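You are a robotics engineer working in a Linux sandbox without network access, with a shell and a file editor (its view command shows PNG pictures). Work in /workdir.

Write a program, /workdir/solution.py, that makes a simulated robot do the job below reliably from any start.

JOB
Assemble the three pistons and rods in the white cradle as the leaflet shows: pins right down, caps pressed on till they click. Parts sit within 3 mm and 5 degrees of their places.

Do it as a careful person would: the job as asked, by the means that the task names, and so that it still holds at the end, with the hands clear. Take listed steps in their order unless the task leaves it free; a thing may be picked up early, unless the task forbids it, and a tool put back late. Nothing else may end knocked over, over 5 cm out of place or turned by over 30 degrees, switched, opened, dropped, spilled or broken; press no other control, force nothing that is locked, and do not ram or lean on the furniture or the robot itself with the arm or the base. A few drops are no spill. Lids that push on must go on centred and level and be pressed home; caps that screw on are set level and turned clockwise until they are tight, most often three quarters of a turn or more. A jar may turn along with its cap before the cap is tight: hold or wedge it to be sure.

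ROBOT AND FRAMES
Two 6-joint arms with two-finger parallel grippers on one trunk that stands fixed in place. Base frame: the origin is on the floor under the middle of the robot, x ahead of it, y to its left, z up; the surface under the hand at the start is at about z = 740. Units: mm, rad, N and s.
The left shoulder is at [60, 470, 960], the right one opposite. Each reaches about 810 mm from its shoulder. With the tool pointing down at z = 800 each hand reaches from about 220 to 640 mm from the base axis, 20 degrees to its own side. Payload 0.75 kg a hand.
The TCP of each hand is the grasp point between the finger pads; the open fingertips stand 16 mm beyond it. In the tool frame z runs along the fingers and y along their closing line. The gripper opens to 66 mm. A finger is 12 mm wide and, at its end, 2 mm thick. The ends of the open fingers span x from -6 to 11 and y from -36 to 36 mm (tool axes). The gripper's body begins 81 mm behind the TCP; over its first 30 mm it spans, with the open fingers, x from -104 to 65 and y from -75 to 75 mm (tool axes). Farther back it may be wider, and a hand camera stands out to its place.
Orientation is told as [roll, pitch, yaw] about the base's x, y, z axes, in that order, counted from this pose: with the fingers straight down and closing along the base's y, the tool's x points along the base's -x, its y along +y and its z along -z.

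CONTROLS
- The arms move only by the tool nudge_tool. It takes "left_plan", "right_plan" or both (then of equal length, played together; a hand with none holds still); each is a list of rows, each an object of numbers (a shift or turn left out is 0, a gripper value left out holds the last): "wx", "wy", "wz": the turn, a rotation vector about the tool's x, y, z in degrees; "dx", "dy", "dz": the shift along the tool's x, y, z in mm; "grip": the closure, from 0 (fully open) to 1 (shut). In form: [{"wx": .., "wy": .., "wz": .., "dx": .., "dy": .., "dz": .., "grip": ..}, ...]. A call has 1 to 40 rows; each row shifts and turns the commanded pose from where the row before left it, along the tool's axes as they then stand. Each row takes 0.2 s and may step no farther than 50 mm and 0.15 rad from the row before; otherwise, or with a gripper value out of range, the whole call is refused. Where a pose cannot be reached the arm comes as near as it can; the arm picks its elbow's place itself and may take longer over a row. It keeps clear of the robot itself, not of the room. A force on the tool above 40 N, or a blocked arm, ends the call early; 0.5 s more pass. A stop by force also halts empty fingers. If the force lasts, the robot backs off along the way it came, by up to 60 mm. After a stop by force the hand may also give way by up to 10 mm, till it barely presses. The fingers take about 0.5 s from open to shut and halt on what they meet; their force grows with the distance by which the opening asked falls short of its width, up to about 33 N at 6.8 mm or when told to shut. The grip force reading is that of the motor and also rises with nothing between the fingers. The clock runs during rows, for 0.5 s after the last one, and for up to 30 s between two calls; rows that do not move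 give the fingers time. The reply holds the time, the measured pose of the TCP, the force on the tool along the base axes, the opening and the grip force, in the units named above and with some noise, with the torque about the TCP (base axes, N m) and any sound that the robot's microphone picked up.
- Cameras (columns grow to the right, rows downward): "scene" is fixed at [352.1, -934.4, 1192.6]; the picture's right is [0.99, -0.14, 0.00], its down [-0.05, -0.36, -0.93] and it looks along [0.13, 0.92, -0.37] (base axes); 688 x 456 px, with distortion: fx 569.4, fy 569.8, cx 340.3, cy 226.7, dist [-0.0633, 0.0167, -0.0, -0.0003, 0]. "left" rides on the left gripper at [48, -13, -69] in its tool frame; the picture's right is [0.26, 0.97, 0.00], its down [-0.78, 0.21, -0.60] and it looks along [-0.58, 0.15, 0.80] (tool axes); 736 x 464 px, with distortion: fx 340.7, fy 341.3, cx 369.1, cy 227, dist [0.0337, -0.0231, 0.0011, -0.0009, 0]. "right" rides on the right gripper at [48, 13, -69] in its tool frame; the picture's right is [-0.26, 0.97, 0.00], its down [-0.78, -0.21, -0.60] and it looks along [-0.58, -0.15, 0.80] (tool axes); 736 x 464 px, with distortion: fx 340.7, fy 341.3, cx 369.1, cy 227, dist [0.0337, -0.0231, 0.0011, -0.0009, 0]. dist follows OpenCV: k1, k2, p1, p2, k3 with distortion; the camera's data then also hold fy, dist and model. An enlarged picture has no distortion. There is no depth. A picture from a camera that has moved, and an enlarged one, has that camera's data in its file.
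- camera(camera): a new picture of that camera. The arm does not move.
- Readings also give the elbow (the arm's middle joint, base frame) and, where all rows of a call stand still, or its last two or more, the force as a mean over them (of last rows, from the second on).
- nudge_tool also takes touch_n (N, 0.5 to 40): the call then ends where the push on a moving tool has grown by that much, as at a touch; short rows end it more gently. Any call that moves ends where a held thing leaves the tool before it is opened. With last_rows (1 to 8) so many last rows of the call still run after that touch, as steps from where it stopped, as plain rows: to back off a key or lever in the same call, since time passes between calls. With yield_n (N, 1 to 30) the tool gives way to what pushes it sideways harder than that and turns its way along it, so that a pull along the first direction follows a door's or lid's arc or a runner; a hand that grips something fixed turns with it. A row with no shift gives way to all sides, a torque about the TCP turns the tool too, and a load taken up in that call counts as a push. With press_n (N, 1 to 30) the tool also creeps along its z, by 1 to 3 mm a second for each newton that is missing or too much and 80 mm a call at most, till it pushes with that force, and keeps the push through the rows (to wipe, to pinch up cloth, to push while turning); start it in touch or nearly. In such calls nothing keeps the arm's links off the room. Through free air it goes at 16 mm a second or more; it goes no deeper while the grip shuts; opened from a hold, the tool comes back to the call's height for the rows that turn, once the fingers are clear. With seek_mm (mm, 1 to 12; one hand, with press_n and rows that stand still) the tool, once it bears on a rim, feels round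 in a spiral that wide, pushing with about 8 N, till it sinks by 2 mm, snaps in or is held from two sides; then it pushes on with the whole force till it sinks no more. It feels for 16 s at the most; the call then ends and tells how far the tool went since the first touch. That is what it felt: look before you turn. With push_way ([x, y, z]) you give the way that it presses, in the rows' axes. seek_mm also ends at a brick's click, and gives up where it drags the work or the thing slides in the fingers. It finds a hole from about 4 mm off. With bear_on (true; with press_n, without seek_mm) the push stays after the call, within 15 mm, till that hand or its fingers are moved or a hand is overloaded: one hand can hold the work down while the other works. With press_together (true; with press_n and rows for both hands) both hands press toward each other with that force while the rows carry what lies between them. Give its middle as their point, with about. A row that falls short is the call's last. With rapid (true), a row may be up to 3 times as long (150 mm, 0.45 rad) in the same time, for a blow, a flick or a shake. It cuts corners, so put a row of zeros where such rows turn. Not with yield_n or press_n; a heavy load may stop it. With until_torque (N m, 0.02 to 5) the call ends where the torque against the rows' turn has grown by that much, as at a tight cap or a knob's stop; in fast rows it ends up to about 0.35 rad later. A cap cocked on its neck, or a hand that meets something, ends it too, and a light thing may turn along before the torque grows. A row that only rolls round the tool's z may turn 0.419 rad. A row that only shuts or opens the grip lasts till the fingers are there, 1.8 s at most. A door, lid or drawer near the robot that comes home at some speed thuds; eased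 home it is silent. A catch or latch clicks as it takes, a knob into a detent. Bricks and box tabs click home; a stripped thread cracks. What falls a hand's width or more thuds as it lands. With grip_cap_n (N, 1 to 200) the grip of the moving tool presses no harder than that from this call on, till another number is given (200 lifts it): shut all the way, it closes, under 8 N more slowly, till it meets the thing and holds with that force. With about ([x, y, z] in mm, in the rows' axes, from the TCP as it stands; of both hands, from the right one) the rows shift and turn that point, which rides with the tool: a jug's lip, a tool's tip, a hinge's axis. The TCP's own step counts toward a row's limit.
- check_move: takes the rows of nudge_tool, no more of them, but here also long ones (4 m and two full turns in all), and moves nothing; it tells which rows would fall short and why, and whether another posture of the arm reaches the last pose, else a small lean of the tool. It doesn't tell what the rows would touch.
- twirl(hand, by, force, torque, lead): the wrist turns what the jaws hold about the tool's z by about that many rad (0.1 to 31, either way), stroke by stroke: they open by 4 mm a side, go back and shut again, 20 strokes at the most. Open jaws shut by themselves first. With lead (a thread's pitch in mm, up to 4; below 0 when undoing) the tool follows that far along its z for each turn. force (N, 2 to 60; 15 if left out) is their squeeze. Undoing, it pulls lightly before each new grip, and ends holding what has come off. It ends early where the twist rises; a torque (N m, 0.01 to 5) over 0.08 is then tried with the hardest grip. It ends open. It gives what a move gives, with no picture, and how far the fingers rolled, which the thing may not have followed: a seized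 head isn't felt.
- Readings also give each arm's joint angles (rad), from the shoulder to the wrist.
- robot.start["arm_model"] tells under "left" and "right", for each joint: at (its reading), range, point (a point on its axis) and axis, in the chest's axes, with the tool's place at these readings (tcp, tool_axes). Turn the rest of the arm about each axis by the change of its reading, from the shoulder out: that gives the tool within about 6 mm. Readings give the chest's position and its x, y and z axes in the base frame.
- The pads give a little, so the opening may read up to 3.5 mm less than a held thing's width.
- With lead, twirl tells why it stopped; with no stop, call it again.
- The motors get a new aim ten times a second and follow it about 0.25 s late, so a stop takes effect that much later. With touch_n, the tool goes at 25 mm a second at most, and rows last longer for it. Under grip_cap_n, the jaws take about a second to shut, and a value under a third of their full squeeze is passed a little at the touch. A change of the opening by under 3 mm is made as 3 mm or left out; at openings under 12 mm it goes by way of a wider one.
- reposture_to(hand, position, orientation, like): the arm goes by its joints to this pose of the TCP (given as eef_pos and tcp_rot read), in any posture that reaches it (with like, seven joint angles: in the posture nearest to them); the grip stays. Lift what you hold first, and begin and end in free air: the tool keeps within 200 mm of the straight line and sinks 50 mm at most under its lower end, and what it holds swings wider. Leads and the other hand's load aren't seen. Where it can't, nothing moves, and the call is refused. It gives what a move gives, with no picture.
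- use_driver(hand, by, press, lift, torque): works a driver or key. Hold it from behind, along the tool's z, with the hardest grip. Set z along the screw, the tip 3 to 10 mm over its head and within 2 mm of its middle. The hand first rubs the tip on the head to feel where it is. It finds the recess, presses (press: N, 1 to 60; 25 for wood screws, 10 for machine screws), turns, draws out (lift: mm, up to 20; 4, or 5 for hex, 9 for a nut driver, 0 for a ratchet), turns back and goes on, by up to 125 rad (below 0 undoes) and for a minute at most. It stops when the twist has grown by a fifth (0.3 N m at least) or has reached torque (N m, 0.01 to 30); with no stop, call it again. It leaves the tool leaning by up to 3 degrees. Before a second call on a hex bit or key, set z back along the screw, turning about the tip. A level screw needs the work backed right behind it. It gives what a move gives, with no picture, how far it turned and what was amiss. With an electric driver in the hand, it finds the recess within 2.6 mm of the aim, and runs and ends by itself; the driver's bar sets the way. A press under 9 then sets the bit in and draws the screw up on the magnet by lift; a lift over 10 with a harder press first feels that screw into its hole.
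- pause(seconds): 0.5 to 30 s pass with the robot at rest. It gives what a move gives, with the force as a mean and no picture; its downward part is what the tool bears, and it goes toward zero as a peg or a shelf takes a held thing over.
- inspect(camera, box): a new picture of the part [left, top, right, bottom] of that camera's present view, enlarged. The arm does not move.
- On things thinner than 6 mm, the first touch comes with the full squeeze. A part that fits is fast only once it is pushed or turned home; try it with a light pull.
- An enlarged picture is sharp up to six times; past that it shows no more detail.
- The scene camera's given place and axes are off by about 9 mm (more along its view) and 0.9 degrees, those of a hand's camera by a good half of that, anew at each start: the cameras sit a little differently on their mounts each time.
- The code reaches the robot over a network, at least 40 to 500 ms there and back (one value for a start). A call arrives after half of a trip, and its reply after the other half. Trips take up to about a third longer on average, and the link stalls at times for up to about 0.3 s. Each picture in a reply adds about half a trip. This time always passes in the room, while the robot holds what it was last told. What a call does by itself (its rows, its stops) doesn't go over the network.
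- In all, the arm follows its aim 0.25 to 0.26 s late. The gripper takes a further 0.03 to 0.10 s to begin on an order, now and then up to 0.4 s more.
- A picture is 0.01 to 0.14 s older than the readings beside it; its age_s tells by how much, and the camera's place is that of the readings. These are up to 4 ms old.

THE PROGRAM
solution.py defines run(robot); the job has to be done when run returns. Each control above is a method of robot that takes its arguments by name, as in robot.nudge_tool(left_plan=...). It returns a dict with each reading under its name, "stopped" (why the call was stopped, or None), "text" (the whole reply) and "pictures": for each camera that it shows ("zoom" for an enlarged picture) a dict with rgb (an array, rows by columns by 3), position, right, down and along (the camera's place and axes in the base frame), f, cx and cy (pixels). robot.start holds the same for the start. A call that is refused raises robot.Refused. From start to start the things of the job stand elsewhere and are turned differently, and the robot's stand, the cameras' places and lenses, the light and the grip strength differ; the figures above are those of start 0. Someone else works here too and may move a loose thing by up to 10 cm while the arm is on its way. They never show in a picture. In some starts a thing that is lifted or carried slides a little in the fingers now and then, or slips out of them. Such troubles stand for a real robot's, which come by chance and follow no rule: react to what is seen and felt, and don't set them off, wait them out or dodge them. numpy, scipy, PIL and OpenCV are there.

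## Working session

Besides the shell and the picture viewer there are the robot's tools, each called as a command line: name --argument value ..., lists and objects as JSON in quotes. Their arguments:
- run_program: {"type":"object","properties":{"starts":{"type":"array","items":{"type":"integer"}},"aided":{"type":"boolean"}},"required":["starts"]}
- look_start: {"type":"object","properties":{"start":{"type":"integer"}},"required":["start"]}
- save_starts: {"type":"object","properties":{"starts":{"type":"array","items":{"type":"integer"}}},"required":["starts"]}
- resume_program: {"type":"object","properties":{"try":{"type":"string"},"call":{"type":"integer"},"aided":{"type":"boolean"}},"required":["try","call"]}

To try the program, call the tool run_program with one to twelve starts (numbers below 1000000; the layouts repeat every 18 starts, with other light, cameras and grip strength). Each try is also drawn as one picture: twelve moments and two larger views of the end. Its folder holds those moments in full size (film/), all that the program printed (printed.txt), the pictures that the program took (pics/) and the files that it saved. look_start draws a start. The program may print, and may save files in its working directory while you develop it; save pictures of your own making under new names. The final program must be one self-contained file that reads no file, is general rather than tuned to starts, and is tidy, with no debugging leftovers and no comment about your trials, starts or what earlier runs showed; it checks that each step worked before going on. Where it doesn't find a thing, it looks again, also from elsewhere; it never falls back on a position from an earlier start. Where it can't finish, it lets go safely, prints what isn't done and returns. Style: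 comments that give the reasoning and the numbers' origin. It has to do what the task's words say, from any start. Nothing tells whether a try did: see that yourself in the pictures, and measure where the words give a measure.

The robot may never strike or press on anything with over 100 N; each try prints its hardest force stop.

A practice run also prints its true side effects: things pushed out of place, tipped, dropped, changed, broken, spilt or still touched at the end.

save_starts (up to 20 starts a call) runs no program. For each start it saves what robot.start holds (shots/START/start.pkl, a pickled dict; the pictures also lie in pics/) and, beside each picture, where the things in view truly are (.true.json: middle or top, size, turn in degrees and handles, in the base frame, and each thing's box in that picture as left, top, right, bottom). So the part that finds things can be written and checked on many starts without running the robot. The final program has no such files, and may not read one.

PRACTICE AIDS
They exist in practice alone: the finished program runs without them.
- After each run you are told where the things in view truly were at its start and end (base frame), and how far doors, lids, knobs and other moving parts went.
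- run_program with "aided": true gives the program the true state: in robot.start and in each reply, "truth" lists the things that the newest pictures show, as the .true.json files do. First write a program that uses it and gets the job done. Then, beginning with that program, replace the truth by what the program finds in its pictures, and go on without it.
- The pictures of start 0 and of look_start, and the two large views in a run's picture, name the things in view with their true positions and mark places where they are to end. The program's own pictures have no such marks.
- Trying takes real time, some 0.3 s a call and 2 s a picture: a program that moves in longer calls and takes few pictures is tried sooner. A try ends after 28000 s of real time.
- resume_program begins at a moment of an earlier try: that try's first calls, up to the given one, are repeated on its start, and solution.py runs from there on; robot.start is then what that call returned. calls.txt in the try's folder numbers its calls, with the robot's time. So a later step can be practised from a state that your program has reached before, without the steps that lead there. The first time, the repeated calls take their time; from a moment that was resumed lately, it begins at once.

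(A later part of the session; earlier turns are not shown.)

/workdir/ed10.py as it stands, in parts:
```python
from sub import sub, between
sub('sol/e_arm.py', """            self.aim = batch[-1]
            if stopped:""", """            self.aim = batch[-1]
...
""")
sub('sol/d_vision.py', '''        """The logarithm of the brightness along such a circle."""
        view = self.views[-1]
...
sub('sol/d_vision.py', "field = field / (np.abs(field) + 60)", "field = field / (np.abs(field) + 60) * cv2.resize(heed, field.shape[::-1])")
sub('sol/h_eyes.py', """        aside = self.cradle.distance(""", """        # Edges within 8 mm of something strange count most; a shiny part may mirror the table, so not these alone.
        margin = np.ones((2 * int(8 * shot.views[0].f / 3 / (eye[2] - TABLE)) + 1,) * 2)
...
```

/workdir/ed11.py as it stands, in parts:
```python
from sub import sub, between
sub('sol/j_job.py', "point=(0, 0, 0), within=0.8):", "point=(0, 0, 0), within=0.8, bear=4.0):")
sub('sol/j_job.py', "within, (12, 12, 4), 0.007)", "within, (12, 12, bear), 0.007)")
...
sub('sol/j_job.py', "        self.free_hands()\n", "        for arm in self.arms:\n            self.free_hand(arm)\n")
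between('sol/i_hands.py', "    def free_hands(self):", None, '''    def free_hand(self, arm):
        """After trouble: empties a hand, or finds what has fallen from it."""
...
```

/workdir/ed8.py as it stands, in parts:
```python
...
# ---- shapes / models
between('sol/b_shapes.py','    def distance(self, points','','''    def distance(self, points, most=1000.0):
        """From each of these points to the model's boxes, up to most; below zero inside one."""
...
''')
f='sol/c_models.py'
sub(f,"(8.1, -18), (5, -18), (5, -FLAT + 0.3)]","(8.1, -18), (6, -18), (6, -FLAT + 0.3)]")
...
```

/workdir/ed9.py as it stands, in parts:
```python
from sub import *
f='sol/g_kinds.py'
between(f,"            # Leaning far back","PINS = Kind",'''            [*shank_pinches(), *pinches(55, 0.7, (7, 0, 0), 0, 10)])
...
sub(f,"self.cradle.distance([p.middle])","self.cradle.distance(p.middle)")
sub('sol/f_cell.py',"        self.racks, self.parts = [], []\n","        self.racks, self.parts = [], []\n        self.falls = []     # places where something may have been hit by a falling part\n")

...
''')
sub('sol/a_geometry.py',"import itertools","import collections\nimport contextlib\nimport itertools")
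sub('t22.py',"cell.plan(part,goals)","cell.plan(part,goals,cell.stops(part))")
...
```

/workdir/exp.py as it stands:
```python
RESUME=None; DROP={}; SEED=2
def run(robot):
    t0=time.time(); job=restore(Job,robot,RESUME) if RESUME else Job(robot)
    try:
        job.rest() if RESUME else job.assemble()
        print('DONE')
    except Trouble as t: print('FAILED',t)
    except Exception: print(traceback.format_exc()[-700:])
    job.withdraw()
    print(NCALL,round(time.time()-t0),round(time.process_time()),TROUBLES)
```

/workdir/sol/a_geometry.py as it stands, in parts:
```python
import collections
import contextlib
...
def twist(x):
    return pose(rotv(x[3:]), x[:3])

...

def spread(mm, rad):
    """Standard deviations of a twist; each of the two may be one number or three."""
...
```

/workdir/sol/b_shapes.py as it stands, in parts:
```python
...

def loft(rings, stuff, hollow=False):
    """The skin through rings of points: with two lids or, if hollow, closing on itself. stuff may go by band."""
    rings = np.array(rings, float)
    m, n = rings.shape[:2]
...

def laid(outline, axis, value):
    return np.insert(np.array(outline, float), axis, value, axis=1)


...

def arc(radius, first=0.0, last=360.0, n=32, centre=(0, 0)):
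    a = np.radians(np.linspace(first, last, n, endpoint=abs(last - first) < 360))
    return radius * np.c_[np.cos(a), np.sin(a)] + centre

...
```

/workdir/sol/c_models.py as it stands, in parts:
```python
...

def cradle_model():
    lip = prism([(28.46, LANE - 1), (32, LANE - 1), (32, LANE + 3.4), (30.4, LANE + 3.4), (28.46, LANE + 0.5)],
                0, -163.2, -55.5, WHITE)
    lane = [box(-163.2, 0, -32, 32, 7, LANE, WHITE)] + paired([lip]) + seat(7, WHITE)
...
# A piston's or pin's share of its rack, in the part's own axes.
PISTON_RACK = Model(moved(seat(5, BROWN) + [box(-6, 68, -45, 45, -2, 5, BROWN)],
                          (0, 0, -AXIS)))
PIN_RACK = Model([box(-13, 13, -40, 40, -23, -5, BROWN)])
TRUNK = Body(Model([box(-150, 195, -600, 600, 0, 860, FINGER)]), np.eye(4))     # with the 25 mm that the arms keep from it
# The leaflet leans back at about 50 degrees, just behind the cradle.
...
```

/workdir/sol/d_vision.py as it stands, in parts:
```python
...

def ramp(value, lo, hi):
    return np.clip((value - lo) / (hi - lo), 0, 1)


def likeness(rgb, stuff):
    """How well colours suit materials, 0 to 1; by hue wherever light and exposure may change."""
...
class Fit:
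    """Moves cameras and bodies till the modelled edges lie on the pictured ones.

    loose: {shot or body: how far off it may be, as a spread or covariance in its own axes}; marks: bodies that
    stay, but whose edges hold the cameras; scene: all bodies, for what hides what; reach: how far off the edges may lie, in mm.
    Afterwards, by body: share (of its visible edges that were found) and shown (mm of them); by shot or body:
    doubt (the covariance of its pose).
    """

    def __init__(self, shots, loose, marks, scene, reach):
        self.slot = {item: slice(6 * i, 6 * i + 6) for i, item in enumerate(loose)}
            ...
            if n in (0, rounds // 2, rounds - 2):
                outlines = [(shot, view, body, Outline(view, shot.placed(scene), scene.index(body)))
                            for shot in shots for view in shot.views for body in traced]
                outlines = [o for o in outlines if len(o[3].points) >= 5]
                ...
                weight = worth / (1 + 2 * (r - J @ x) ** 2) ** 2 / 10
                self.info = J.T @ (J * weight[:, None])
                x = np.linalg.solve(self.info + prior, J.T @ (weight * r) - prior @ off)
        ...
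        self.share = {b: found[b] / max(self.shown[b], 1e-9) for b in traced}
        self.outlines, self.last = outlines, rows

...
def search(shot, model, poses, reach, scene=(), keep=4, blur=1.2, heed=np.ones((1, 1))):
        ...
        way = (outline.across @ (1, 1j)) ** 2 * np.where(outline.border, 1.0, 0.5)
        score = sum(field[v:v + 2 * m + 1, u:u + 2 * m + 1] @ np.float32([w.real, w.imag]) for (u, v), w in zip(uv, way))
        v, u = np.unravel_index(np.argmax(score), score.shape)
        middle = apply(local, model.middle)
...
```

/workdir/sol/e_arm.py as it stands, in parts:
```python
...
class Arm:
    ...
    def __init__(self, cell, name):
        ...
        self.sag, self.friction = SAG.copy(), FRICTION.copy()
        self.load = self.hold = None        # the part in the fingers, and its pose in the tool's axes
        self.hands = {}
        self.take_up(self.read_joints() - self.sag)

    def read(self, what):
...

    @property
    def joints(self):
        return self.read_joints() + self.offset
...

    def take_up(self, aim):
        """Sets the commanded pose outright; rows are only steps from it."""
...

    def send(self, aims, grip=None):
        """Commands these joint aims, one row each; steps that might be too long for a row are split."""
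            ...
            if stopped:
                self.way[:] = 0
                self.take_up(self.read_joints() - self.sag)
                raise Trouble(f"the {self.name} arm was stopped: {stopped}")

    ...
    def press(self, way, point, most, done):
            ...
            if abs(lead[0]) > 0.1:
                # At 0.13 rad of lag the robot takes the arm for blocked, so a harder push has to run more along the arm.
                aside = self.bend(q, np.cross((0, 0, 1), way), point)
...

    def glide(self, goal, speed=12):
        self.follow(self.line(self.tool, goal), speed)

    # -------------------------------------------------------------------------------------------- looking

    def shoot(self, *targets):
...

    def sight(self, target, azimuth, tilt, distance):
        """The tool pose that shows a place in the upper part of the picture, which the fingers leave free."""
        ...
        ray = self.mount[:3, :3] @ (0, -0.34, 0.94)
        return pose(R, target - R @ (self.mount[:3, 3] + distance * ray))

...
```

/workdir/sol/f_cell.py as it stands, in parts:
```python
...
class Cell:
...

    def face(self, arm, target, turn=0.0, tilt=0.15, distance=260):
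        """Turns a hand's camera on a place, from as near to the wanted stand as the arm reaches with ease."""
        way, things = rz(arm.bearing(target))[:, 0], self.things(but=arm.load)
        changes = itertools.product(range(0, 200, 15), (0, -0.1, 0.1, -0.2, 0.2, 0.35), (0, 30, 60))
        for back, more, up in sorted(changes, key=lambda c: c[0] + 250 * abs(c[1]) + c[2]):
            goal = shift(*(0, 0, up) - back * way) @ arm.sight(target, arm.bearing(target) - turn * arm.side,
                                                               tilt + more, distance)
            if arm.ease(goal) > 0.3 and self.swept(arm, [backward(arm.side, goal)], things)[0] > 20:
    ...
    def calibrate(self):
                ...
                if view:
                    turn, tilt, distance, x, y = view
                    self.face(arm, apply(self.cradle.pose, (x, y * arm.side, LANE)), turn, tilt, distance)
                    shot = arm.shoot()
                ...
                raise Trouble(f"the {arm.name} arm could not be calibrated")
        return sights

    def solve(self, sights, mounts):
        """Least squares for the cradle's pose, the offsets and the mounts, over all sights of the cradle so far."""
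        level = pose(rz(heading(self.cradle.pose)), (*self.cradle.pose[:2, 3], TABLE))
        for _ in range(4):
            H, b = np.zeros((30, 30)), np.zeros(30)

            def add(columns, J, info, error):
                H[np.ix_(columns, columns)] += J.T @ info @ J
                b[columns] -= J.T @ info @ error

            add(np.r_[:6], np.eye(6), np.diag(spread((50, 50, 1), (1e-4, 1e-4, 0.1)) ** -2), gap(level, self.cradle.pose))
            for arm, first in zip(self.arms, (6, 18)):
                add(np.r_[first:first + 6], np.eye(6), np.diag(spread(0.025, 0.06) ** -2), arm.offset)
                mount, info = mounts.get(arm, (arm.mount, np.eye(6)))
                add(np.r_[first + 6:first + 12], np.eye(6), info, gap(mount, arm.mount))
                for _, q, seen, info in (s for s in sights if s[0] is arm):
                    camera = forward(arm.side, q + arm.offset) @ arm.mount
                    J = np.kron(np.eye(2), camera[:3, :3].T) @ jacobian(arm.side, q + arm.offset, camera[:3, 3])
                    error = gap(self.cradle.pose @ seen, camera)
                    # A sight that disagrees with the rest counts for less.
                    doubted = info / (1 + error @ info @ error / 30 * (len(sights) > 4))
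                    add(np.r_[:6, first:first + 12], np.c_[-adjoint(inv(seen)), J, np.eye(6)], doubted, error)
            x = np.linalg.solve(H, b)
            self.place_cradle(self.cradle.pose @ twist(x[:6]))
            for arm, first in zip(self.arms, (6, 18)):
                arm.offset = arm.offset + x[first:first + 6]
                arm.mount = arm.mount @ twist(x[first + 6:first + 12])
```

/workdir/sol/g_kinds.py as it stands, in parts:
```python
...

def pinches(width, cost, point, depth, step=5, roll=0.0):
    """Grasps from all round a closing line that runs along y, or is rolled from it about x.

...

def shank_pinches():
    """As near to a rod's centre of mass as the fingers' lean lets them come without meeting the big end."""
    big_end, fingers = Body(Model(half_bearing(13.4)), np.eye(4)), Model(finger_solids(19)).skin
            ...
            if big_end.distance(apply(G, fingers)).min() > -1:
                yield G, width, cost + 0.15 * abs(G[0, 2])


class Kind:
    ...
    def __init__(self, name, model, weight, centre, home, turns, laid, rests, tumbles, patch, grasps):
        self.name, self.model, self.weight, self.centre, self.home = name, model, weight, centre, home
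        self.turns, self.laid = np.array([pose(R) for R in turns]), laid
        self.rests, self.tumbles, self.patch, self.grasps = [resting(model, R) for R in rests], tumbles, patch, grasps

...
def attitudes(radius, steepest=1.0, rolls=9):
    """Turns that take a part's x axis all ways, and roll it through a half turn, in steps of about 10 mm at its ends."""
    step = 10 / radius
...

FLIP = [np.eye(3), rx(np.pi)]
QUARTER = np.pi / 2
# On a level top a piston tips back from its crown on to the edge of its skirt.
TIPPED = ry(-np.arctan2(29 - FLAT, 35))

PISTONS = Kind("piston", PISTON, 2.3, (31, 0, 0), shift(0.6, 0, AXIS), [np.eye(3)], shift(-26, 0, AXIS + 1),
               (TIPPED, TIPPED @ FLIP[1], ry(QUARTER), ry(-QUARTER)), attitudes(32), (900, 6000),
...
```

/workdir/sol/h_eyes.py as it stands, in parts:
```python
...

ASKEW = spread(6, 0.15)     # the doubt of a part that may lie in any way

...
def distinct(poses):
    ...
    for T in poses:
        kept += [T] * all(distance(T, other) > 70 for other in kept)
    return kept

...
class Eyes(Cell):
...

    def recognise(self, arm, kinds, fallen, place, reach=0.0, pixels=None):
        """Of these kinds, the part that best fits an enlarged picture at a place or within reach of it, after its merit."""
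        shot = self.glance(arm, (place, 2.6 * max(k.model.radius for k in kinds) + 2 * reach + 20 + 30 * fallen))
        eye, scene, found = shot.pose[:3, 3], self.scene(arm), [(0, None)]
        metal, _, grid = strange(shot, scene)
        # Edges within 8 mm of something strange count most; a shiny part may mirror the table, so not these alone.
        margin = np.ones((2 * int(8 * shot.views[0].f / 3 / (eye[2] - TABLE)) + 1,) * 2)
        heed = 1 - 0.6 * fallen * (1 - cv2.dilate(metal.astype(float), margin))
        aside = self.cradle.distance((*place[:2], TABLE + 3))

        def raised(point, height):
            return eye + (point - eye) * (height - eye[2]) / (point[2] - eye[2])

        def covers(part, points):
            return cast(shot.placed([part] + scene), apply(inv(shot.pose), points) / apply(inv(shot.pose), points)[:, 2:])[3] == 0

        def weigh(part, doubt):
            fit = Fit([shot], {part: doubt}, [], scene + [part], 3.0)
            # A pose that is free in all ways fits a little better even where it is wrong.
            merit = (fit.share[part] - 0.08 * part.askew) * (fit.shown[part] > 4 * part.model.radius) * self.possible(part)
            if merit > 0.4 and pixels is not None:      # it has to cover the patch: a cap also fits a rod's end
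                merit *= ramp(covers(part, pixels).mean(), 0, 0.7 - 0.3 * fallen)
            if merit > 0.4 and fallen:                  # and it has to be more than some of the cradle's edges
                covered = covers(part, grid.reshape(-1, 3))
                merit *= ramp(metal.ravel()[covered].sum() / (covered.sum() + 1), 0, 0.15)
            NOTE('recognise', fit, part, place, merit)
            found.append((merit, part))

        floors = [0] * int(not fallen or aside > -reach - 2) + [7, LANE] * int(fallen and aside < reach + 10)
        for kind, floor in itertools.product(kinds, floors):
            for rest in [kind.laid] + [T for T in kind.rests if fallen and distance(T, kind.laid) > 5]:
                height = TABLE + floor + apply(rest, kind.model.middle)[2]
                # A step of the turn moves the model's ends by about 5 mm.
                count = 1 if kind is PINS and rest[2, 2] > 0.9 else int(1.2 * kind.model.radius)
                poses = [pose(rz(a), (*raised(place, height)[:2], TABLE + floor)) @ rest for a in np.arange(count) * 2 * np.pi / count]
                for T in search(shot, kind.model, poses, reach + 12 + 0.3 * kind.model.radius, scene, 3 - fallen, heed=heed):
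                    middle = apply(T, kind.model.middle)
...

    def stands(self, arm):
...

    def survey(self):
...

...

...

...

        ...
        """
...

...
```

```bash
cd /workdir && python3 - <<'E'
from sub import *
import glob,re
for f in glob.glob('sol/*.py'):
    s=open(f).read(); s=re.sub(r'# -{90,} (.*)',lambda m:'# '+'-'*(117-len(m[1]))+' '+m[1],s); open(f,'w').write(s)
f='sol/a_geometry.py'
sub(f,'import collections','''"""Assembles three pistons and rods in the white cradle, in the leaflet's order: pistons, rods, pins, caps.

The fits are about a millimetre wide, and the arms' readings are off by many times that. So each arm first calibrates
itself on the cradle, and everything is then measured by fitting shapes to the edges in the hand cameras' pictures:
before a grasp, in the fingers, over its place, and after it is let go. The next step is always chosen from where the
parts were last seen, so one that has slipped, fallen or been moved is found and taken up again.

Units are mm, rad and N. Poses are in the base frame unless it is said otherwise.
"""
import collections''')
sub(f,'def spread(mm, rad):','''def ramp(value, lo, hi):
    return np.clip((value - lo) / (hi - lo), 0, 1)


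def spread(mm, rad):''')
sub(f,"return pose(rotv(x[3:]), x[:3])","return pose(rotv(x[3:]), x[:3])")
f='sol/b_shapes.py'
sub(f,"def laid(outline, axis, value):\n","def laid(outline, axis, value):\n    \"\"\"A plane outline in space, square to an axis.\"\"\"\n")
sub(f,"centre=(0, 0)):\n    a = np","centre=(0, 0)):\n    \"\"\"Points on a circle, between two angles in degrees.\"\"\"\n    a = np")
sub(f,"hollow=False):\n    return loft([laid(arc","hollow=False):\n    \"\"\"A profile of (radius, height) turned about an axis.\"\"\"\n    return loft([laid(arc")
f='sol/c_models.py'
sub(f,"BROWN)],\n                          (0, 0, -AXIS)))","BROWN)], (0, 0, -AXIS)))")
sub(f,"TRUNK = Body(Model([box(-150, 195, -600, 600, 0, 860, FINGER)]), np.eye(4))     # with the 25 mm that the arms keep from it",
 "# The robot's trunk, with the 25 mm that the arms keep from it.\nTRUNK = Body(Model([box(-150, 195, -600, 600, 0, 860, FINGER)]), np.eye(4))")
sub(f,"def cradle_model():\n","def cradle_model():\n    \"\"\"A bolted green plate with three lanes. Each has low lips that guide rod and cap, and ends in a seat.\"\"\"\n")
f='sol/d_vision.py'
between(f,'def ramp(','def likeness','')
sub(f,'''    loose: {shot or body: how far off it may be, as a spread or covariance in its own axes}; marks: bodies that
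    stay, but whose edges hold the cameras; scene: all bodies, for what hides what; reach: how far off the edges may lie, in mm.
    Afterwards, by body: share (of its visible edges that were found) and shown (mm of them); by shot or body:
    doubt (the covariance of its pose).
''','''    loose: {shot or body: how far off it may be, as a spread or covariance in its own axes}; marks: bodies that
    stay, but whose edges hold the camera; scene: all bodies, for what hides what; reach: how far off the edges may
    lie, in mm. Afterwards, by body: share (of its visible edges that were found) and shown (mm of them); by shot or
    body: doubt (the covariance of its pose). A right pose has a share of 0.6 to 0.9, as some edges have no contrast;
    a wrong one finds about 0.35 by chance.
''')
sub(f,'Moves cameras and bodies','Moves a camera and bodies')
sub(f,'def __init__(self, shots, loose','def __init__(self, shot, loose')
sub(f,'''                outlines = [(shot, view, body, Outline(view, shot.placed(scene), scene.index(body)))
                            for shot in shots for view in shot.views for body in traced]''','''                outlines = [(shot, view, body, Outline(view, shot.placed(scene), scene.index(body)))
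                            for view in shot.views for body in traced]''')
sub(f,'self.info','info',0)
sub(f,'self.outlines, self.last = outlines, rows','self.outlines, self.last = outlines, rows  # dev')
sub(f,'''        score = sum(field[v:v + 2 * m + 1, u:u + 2 * m + 1] @ np.float32([w.real, w.imag]) for (u, v), w in zip(uv, way))''',
'''        score = sum(field[v:v + 2 * m + 1, u:u + 2 * m + 1] @ np.float32([w.real, w.imag])
                    for (u, v), w in zip(uv, way))''')
for f in ('sol/f_cell.py','sol/h_eyes.py'):
    s=open(f).read(); s=re.sub(r'Fit\(\[(\w+)\]',r'Fit(\1',s); open(f,'w').write(s)
f='sol/e_arm.py'
sub(f,"# At 0.13 rad of lag the robot takes the arm for blocked, so a harder push has to run more along the arm.","# At 0.13 rad of lag the robot takes the arm for blocked, so a harder push runs more along the arm.")
sub(f,"        self.hands = {}\n        self.take_up(self.read_joints() - self.sag)\n","        self.aim = self.read_joints() - self.sag            # the commanded joint angles\n        self.hands = {}\n")
sub(f,"        self.load = self.hold = None        #","        self.load = self.hold = None                        #")
between(f,'    def take_up','    def send','''    def take_up(self):
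        """Sets the commanded pose outright to where the arm is; rows are only steps from it."""
        self.aim = self.read_joints() - self.sag
        self.way[:] = 0
        T = forward(self.side, self.aim)
        turn = Rotation.from_matrix(T[:3, :3] @ DOWN).as_euler("xyz")
        self.cell.call("reposture_to", hand=self.name, position=T[:3, 3].tolist(), orientation=turn.tolist())

''')
sub(f,"                self.way[:] = 0\n                self.take_up(self.read_joints() - self.sag)\n","                self.take_up()\n")
sub(f,"    def glide(self, goal, speed=12):\n        self.follow(self.line(self.tool, goal), speed)\n\n","")
sub(f,"    @property\n    def axes","    def glide(self, goal, speed=12):\n        self.follow(self.line(self.tool, goal), speed)\n\n    @property\n    def axes")
sub(f,"def sight(self, target, azimuth, tilt, distance):","def sight(self, target, azimuth, tilt, away):")
sub(f,"+ distance * ray","+ away * ray")
f='sol/f_cell.py'
sub(f,"        for arm in self.arms:\n            shot, seen","        for arm in self.arms:\n            arm.take_up()\n        for arm in self.arms:\n            shot, seen")
sub(f,"        return sights\n","")
sub(f,"tilt=0.15, distance=260","tilt=0.15, away=260")
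sub(f,'''        way, things = rz(arm.bearing(target))[:, 0], self.things(but=arm.load)
''','''        way, azimuth = rz(arm.bearing(target))[:, 0], arm.bearing(target) - turn * arm.side
        things = self.things(but=arm.load)
''')
sub(f,'''arm.sight(target, arm.bearing(target) - turn * arm.side,
                                                               tilt + more, distance)''','arm.sight(target, azimuth, tilt + more, away)')
sub(f,"turn, tilt, distance, x, y = view","turn, tilt, away, x, y = view"); sub(f,"turn, tilt, distance)","turn, tilt, away)")
between(f,'    def solve','            x = np.linalg.solve(H, b)','''    def solve(self, sights, mounts):
        """Least squares over all sights so far: for the cradle, which stands level, and each arm's offsets and mount.

        The tool is 2 to 6 degrees from where it is read, most of which falls to the three joints of the wrist.
        """
        def add(columns, J, info, error):
            H[np.ix_(columns, columns)] += J.T @ info @ J
            b[columns] -= J.T @ info @ error

        level = pose(rz(heading(self.cradle.pose)), (*self.cradle.pose[:2, 3], TABLE))
        on_table = np.diag(spread((50, 50, 1), (1e-4, 1e-4, 0.1)) ** -2)
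        for _ in range(4):
            H, b = np.zeros((30, 30)), np.zeros(30)
            add(np.r_[:6], np.eye(6), on_table, gap(level, self.cradle.pose))
            for arm, first in zip(self.arms, (6, 18)):
                add(np.r_[first:first + 6], np.eye(6), np.diag(spread(0.025, 0.06) ** -2), arm.offset)
                mount, info = mounts.get(arm, (arm.mount, np.eye(6)))
                add(np.r_[first + 6:first + 12], np.eye(6), info, gap(mount, arm.mount))
                for _, q, seen, info in (s for s in sights if s[0] is arm):
                    camera = forward(arm.side, q + arm.offset) @ arm.mount
                    J = np.kron(np.eye(2), camera[:3, :3].T) @ jacobian(arm.side, q + arm.offset, camera[:3, 3])
                    error = gap(self.cradle.pose @ seen, camera)
                    # A sight that disagrees with the rest counts for less.
                    doubted = info / (1 + error @ info @ error / 30 * (len(sights) > 4))
                    add(np.r_[:6, first:first + 12], np.c_[-adjoint(inv(seen)), J, np.eye(6)], doubted, error)
''')
f='sol/g_kinds.py'
sub(f,'def shank_pinches():\n    """As near','''def piston_pinches():
    """Across the skirt or the crown, with the camera on either side; the nearer the centre of mass, the better."""
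    for spin, x, roll, depth in itertools.product((0, np.pi), (6, 16, 30, 43), (-0.26, -0.13, 0, 0.13, 0.26), (7, 4)):
        cost = abs(x - 34) / 200 + abs(roll) / 3 + (7 - depth) / 40
        for G, width, _ in pinches(58, cost, (x, 0, 0), depth, 4, roll):
            yield G @ pose(rz(spin)), width, cost
    for roll in np.radians(np.arange(0, 360, 15)):      # only the crown is round all the way
        if abs(np.sin(roll)) > 0.3:
            yield from pinches(58, 0.25, (42, 0, 0), 5, 10, roll)


def pin_pinches():
    """By the upper end. A pin that has rolled up against something can only be taken between its two ends."""
    for depth, cost in ((5, 0), (1.5, 0.2)):
        yield from (grasp for grasp in pinches(15, cost, (0, 0, 13), depth) if grasp[0][2, 2] < -0.3)
    for roll in (0, -0.25, 0.25):
        yield next(pinches(38, 0.3 + abs(roll), (0, 0, 0), 2, roll=QUARTER + roll))


def rod_pinches():
    """As near''')
sub(f,"cost + 0.15 * abs(G[0, 2])\n","cost + 0.15 * abs(G[0, 2])\n    yield from pinches(55, 0.7, (7, 0, 0), 0, 10)       # across the big end, where the shank can't be got at\n")
between(f,'PISTONS = Kind','KINDS = ','''PISTONS = Kind("piston", PISTON, weight=2.3, centre=(31, 0, 0), home=shift(0.6, 0, AXIS), turns=[np.eye(3)],
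               laid=shift(-26, 0, AXIS + 1), rests=(TIPPED, TIPPED @ FLIP[1], ry(QUARTER), ry(-QUARTER)),
               tumbles=attitudes(32), patch=(900, 6000), grasps=piston_pinches())
RODS = Kind("rod", ROD, weight=2.2, centre=(42, 0, 0), home=shift(0.6 + BORE - SPAN, 0, LANE + HALF), turns=FLIP,
            laid=resting(ROD, np.eye(3)), rests=[np.eye(3)],
            tumbles=attitudes(65, 0.45, 6), patch=(1100, 6000), grasps=rod_pinches())
PINS = Kind("pin", PIN, weight=0.35, centre=(0, 0, 0), home=shift(0.6 + BORE, 0, AXIS + 0.3),
            turns=[R @ rz(a) for R in FLIP for a in np.radians(np.arange(0, 360, 15))],
            laid=shift(z=23), rests=(np.eye(3), ry(QUARTER)),
            tumbles=[R @ ry(QUARTER) for R in attitudes(40, rolls=1) if R[2, 0] > -0.01],
            patch=(40, 900), grasps=pin_pinches())
CAPS = Kind("cap", CAP, weight=0.45, centre=(-10, 0, 0), home=RODS.home, turns=FLIP,
            laid=resting(CAP, np.eye(3)), rests=(np.eye(3), ry(QUARTER)),
            tumbles=attitudes(30), patch=(350, 1900), grasps=pinches(55, 0, (-6, 0, 0), -2))
''')
sub(f,"        self.turns, self.laid = np.array([pose(R) for R in turns]), laid\n        self.rests, self.tumbles, self.patch, self.grasps = [resting(model, R) for R in rests], tumbles, patch, grasps",
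"        self.turns, self.rests = np.array([pose(R) for R in turns]), [resting(model, R) for R in rests]\n        self.laid, self.tumbles, self.patch, self.grasps = laid, tumbles, patch, list(grasps)")
sub(f,'''"""Turns that take a part's x axis all ways, and roll it through a half turn, in steps of about 10 mm at its ends."""''','''"""Turns that take a part's x axis all ways and roll it through a half turn, in steps of 10 mm at its ends."""''')
sub(f,"FLIP = [np.eye(3), rx(np.pi)]\nQUARTER = np.pi / 2\n","")
sub(f,"\ndef pinches(","\nFLIP = [np.eye(3), rx(np.pi)]\nQUARTER = np.pi / 2\n\n\ndef pinches(")
f='sol/h_eyes.py'
between(f,'    def recognise','    def stands','''    def recognise(self, arm, kinds, fallen, place, reach=0.0, pixels=None):
        """The merit and the part, of these kinds, that best fits an enlarged picture at a place or within reach of it.

        A part that may have fallen is tried in all the ways that it can rest, and then in any attitude.
        """
        shot = self.glance(arm, (place, 2.6 * max(k.model.radius for k in kinds) + 2 * reach + 20 + 30 * fallen))
        eye, scene, found = shot.pose[:3, 3], self.scene(arm), [(0, None)]
        metal, _, grid = strange(shot, scene)
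        # Edges within 8 mm of something strange count most; a shiny part may mirror the table, so not these alone.
        margin = np.ones((2 * int(8 * shot.views[0].f / 3 / (eye[2] - TABLE)) + 1,) * 2)
        heed = 1 - 0.6 * fallen * (1 - cv2.dilate(metal.astype(float), margin))
        aside = self.cradle.distance((*place[:2], TABLE + 3))

        def raised(point, height):
            return eye + (point - eye) * (height - eye[2]) / (point[2] - eye[2])

        def covers(part, points):
            rays = apply(inv(shot.pose), points)
            return cast(shot.placed([part] + scene), rays / rays[:, 2:])[3] == 0

        def weigh(part, doubt):
            fit = Fit(shot, {part: doubt}, [], scene + [part], 3.0)
            # A pose that is free in all ways fits a little better even where it is wrong.
            merit = fit.share[part] - 0.08 * part.askew
            merit *= fit.shown[part] > 4 * part.model.radius and self.possible(part)
            if merit > 0.4 and pixels is not None:      # it has to cover the patch: a cap also fits a rod's end
                merit *= ramp(covers(part, pixels).mean(), 0, 0.7 - 0.3 * fallen)
            if merit > 0.4 and fallen:                  # and it has to be more than some of the cradle's edges
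                covered = covers(part, grid.reshape(-1, 3))
                merit *= ramp(metal.ravel()[covered].sum() / (covered.sum() + 1), 0, 0.15)
            NOTE('recognise', fit, part, place, merit)
            found.append((merit, part))

        # The table, the cradle's plate and its lanes.
        floors = [0] * int(not fallen or aside > -reach - 2) + [7, LANE] * int(fallen and aside < reach + 10)
        for kind, floor in itertools.product(kinds, floors):
            model = kind.model
            for rest in [kind.laid] + [T for T in kind.rests if fallen and distance(T, kind.laid) > 5]:
                height = TABLE + floor + apply(rest, model.middle)[2]
                foot = (*raised(place, height)[:2], TABLE + floor)
                # A step of the turn moves the model's ends by about 5 mm.
                count = 1 if kind is PINS and rest[2, 2] > 0.9 else int(1.2 * model.radius)
                poses = [pose(rz(a), foot) @ rest for a in np.arange(count) * 2 * np.pi / count]
                for T in search(shot, model, poses, reach + 12 + 0.3 * model.radius, scene, 3 - fallen, heed=heed):
                    middle = apply(T, model.middle)
                    weigh(Part(kind, shift(*raised(middle, height) - middle) @ T), lying(T, 6, 4, 0.015, 0.15))
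        for kind in kinds if fallen and max(f[0] for f in found) < 0.75 else ():
            model, spot = kind.model, raised(place, TABLE + kind.rests[0][2, 3] + (18 if aside < 20 else 4))
            poses = [pose(R, spot) @ shift(*-model.middle) for R in kind.tumbles]
            poses = [shift(*unit(spot - eye) * depth) @ T
                     for rough in search(shot, model, poses, reach + 15 + 0.3 * model.radius, (), 40, 2.0, heed)
                     for T in jostled(model, rough, 0.15, 1) for depth in (0, -14, 14)]
            for T in distinct(search(shot, model, poses, 6, scene, len(poses), heed=heed))[:6]:
                weigh(Part(kind, T, True), ASKEW)
        return max(found, key=lambda f: f[0])

    def possible(self, part):
        """Whether a pose keeps out of the table, by what one picture tells of height, and off the other parts."""
        others = [p for p in self.parts if p.kind is part.kind and p is not part]
        return (apply(part.pose, part.model.skin)[:, 2].min() > TABLE - 10
                and all(np.linalg.norm(part.middle - p.middle) > 12 for p in others))

    def missing(self):
        return [k for k in KINDS if sum(p.kind is k for p in self.parts) < 3]

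    def hunt(self, kinds, stands, fallen, least):
        """Looks from one stand (arm, place) after another till all three of each of these kinds are known."""
        for arm, place in stands:
            if not set(kinds) & set(self.missing()):
                break
            self.face(arm, np.array([*place, TABLE]), 0, 0.05, 270)
            shot = self.glance(arm)
            NOTE('hunt', shot, self.scene(arm))
            nearest_first = sorted(patches(shot, self.scene(arm)), key=lambda p: np.linalg.norm(p[0][:2] - place))
            for spot, area, pixels, whole in nearest_first:
                # With its shank behind a finger, a rod's big end looks like a cap. Out of its rack, a part may mirror
                # the table or lie half hidden.
                likely = [k for k in self.missing() if k in kinds and (whole or k is not CAPS)
                          and max(40, k.patch[0] / (1 + 3 * fallen)) < area < k.patch[1]]
                # Beyond 45 degrees from straight down, parts hide one another; a later stand will do better.
                if likely and np.linalg.norm(spot[:2] - shot.pose[:2, 3]) < 1.1 * (shot.pose[2, 3] - TABLE):
                    merit, part = self.recognise(arm, likely, fallen, spot, 0, pixels)
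                    if merit > least:
                        self.parts.append(part)

''')
between(f,'    def survey','    def find_clip','''    def survey(self):
        """Finds all twelve parts. Those that stand in racks are looked for on the left first, the rest on the right."""
        left, right = self.arms
        for kinds, first, second in (((RODS, CAPS), right, left), ((PISTONS, PINS), left, right)):
            self.hunt(kinds, self.stands(first) + self.stands(second), False, FAIR)
        for part in self.parts:
            if part.kind is PISTONS:
                self.racks.append(Body(PISTON_RACK, part.pose))
            elif part.kind is PINS:
                self.racks.append(Body(PIN_RACK, pose(self.cradle.pose[:3, :3], part.middle)))

    def comb(self, near):
        """Looks everywhere for what is missing, from a place outward: first for a sure fit, then for a fair one."""
        round_it = np.clip(near[:2] + [(0, 0), (-90, 0), (0, 110), (0, -110), (90, 0)], (280, -560), (720, 560))
        channels = [apply(self.cradle.pose, (x, y, 0))[:2] for x in (-110, 20) for y in (-45, 45)]
        wide = [stand for arm in self.arms for stand in self.stands(arm) + [(arm, place) for place in channels]]
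        wide.sort(key=lambda stand: np.linalg.norm(stand[1] - near[:2]))
        stands = [(self.nearer(place), place) for place in round_it] + wide
        self.hunt(KINDS, stands[:10], True, SURE)
        self.hunt(KINDS, stands, True, FAIR)

    def lose(self, part):
        """Looks for a part that has fallen or been moved: right under where it was last known, and then everywhere."""
        self.parts.remove(part)
        known, under = len(self.parts), np.r_[part.middle[:2], TABLE + 30]
        self.face(self.nearer(under), under, 0, 0.05, 240)
        merit, found = self.recognise(self.nearer(under), [part.kind], True, under, 35)
        if merit > SURE:
            self.parts.append(found)
        self.comb(under)
        for found in self.parts[known:]:
            found.pose = min((found.pose @ pose(R) for R in FLIP), key=lambda T: distance(T, part.pose))
            found.missed = part.missed
            # A piston that has gone far may have rolled over.
            found.unsure = found.kind is PISTONS and (part.unsure or distance(found.pose, part.pose) > 100)
            self.falls += [under, found.middle]
            NOTE('found', found.kind.name, pp(found.pose), found.askew, found.unsure)

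''')
sub(f,"any way\n","any way\nPOOR, FAIR, SURE = 0.45, 0.55, 0.66     # shares of a fit: see Fit\n")
sub(f,"ASKEW = spread(6, 0.15)     #","ASKEW = spread(6, 0.15)                 #")
sub(f,"        kept += [T] * all(distance(T, other) > 70 for other in kept)\n","        if all(distance(T, other) > 70 for other in kept):\n            kept.append(T)\n")
sub(f,"            yield from ((T, ASKEW, 0.1) for T in search(shot, part.model, jostled(part.model, before[part], 0.2, 2), 16, others, 6))",
"            turned = jostled(part.model, before[part], 0.2, 2)\n            yield from ((T, ASKEW, 0.1) for T in search(shot, part.model, turned, 16, others, 6))")
between(f,'        best = 0.45, before','        back = ','''        best, poses, askew = POOR, before, False
        for part.pose, loose[part], handicap in beginnings():
            fit = Fit(shot, loose, [self.cradle] * local, scene, reach)
            NOTE('look', fit, before)
            if fit.share[part] - handicap > best and fit.shown[part] > 1.5 * part.model.radius and self.possible(part):
                best, askew = fit.share[part] - handicap, loose[part] is ASKEW
                poses = {item: item.pose for item in loose}
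            for item in loose:
                item.pose = before[item]
            if best > SURE + 0.14 * part.unsure:
                break
        for item in loose:
            item.pose = poses[item]
        part.askew |= askew
''')
sub(f,"return best[1] is not before","return best > POOR")
f='sol/i_hands.py'
sub(f,'''        They are 0 below 0.2 rad to spare at the joints, there or on the way in and out, and nearly full from 0.45 rad and with
        4 mm of room round the hand. A pose in which the hand has missed the part counts for less, so that the next
        try has another view and grip.''','''        They are 0 below 0.2 rad to spare at the joints, there or on the way in and out, and nearly full from 0.45 rad
        and with 4 mm of room round the hand. A pose in which the hand has missed the part counts for less, so that
        the next attempt has another view and grip.''')
sub(f,"        ease = np.min([arm.ease(tools), arm.ease(shift(z=35) @ tools) + 0.05, arm.ease(tools @ shift(z=-60)) + 0.05], axis=0)\n        ease *= tools[:, 2, 2] < -0.2\n",
"        passing = np.minimum(arm.ease(shift(z=35) @ tools), arm.ease(tools @ shift(z=-60)))\n        ease = np.minimum(arm.ease(tools), passing + 0.05) * (tools[:, 2, 2] < -0.2)\n")
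sub(f,'"""Lowers the load on to what will bear it; gives how far it stays above its pose."""\n        centre = arm.load.kind.centre\n','"""Lowers the load on to what will bear it."""\n')
sub(f,"apply(arm.hold, centre), 1.0","apply(arm.hold, arm.load.kind.centre), 1.0")
sub(f,"        return (apply(arm.load.pose, centre) - apply(at, centre))[2]\n","")
sub(f,"    def set_down(self, arm, at):\n","    def set_down(self, arm, at):\n        \"\"\"Leaves the load at a pose, and sees how it has come to lie.\"\"\"\n")
f='sol/j_job.py'
sub(f,"EYE = np.array([SPAN, 0, 0])\n","EYE = np.array([SPAN, 0, 0])     # in a rod's axes\n")
sub(f,"class Job(Hands):\n","class Job(Hands):\n    \"\"\"The four ways of joining, the checks on them, and their order. The lanes are 1, 0 and -1 from left to right.\"\"\"\n\n")
sub(f,"        return min((gap(home, part.pose @ turn @ point) for turn in part.kind.turns), key=lambda x: np.linalg.norm(x[3:]))",
"        errors = [gap(home, part.pose @ turn @ point) for turn in part.kind.turns]\n        return min(errors, key=lambda x: np.linalg.norm(x[3:]))")
sub(f,'''        return (np.linalg.norm(x[:2]) < (1.9 if part.kind is RODS else 2.5) and abs(x[2]) < 2 and np.linalg.norm(x[3:]) < 0.06
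                and not part.unsure''','''        return (np.linalg.norm(x[:2]) < (1.9 if part.kind is RODS else 2.5) and abs(x[2]) < 2
                and np.linalg.norm(x[3:]) < 0.06 and not part.unsure''')
sub(f,"Well within what the job allows; a rod's eye also has to be within what the pin's chamfer takes up.","Well within the job's 3 mm and 5 degrees; a rod's eye also within what the pin's chamfer takes up.")
sub(f,"whose lips leave 1.2 mm on either side; over a rod's length that is 11 mrad.","whose lips leave 1.2 mm on either side: 11 mrad over a rod's length.")
sub(f,"It never goes back: the shoulder's play would then lift the eye. 1 mm past its place the eye meets the crown.","Never back, as the shoulder's play would lift the eye. 1 mm past its place the eye meets the crown.")
sub(f,"    def look_piston(self, arm, piston, lane):\n","    def look_piston(self, arm, piston, lane):\n        \"\"\"It may be in its seat, where it was let go, or tipped forward over the trough's far edge.\"\"\"\n")
sub(f,"            if arm.slant(pin.pose @ shift(z=19)) > 0.7 and self.look(arm, piston, lying(piston.pose, 0.8, 0.3, 0.005, 0.008), 2.5):",
"            if arm.slant(pin.pose @ shift(z=19)) > 0.7 and self.look(arm, piston, lying(piston.pose, *SEATED), 2.5):")
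sub('sol/h_eyes.py',"lying(other.pose, 0.8, 0.3, 0.005, 0.008)","lying(other.pose, *SEATED)")
sub('sol/h_eyes.py',"POOR, FAIR","SEATED = 0.8, 0.3, 0.005, 0.008         # the play of a part in the cradle: see lying\nPOOR, FAIR")
between(f,'    def work(self)','        kind, lane = self.to_do()[0]','''    def recover(self):
        """After trouble: empties the hands, finds all parts, and checks those that a falling one may have hit."""
        for arm in self.arms:
            self.free_hand(arm)
        if self.missing():
            self.comb(self.cradle.middle)
        if self.missing():
            raise Trouble(f"a {self.missing()[0].name} is not to be found")
        falls, self.falls = self.falls, []
        for lane in (-1, 0, 1):
            # Only the last part in a lane can be knocked out of its place, and a pin or a clicked cap not even then.
            last = max((p for p in self.parts if p.lane == lane), key=lambda p: KINDS.index(p.kind), default=None)
            if last and last.kind in (PISTONS, RODS):
                if any(last.distance((*place[:2], last.middle[2])) < 45 for place in falls):
                    self.check(last)

    def work(self):
        """One step of the job: either the next part is seen to sit, or it is brought nearer to its place."""
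''')
between(f,'    def check(self, part)','    def to_do','''    def check(self, part):
        """Looks again at a piston or rod that was seen to sit; if it no longer does, it counts as loose."""
        lane, arm = part.lane, self.nearer(part.middle)
        self.face(arm, part.middle, 0, 0.2, 190)
        if part.kind is RODS:
            self.look_flat(arm, part, self.member(PISTONS, lane))
        else:
            self.look_piston(arm, part, lane)
        if not self.sits(part, lane):
            part.lane = None

''')
between(f,'    def assemble','    def withdraw','''    def assemble(self):
        """Where all goes well, a part takes up to four steps and the job 20 minutes; a fallen piston may take eight
        steps more. It gives up at about five times the usual."""
        steps, last = collections.Counter(), "it does not come to sit"
        while self.to_do():
            steps[self.to_do()[0]] += 1
            if max(steps.values()) > 20 or self.reading["t"] > 90 * 60:
                raise Trouble(f"gave up on a {self.to_do()[0][0].name}: {last}")
            try:
                self.recover()
                self.work()
            except Trouble as trouble:
                last = trouble
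                NOTE('TROUBLE', trouble)

''')
open('sol/z_run.py','w').write('''

def run(robot):
    job = Job(robot)
    try:
        job.calibrate()
        job.survey()
        job.assemble()
    except Trouble as trouble:
        print(f"Stopped: {trouble}.")
    finally:
        job.withdraw()
    undone = [f"{('right', 'middle', 'left')[lane + 1]} {kind.name}" for kind, lane in job.to_do()]
    print(f"Not done: {', '.join(undone)}." if undone else "All twelve parts were seen to sit, and each cap clicked.")
''')
sub('exp.py',"job.rest() if RESUME else job.assemble()","if not RESUME: job.calibrate(); job.survey(); checkpoint(job,'survey')\n        job.assemble()")
E
python3 final.py; python3 -c "import solution"; python3 -m pyflakes solution.py 2>&1 | head; ./mk.sh dev.py exp.py
```

```text
710 124 # --------------------------------------------------------------------------------------------------------------- moving
866 124 # -------------------------------------------------------------------------------------------------------------- looking
963 124 # -------------------------------------------------------------------------------------------------------- keeping clear
1034 124 # ---------------------------------------------------------------------------------------------------------- calibration
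1722 124 # -------------------------------------------------------------------------------------------------------------- pistons
1786 124 # -------------------------------------------------------------------------------------------------------- rods and caps
1863 124 # ----------------------------------------------------------------------------------------------------------------- pins
1942 124 # --------------------------------------------------------------------------------------------------------- all together
python3.13: No module named pyflakes
```

```bash
cd /workdir && sed -i 's/^    # --------/    # ----/' sol/*.py && python3 final.py && ./mk.sh dev.py exp.py
```

```text
(no output)
```

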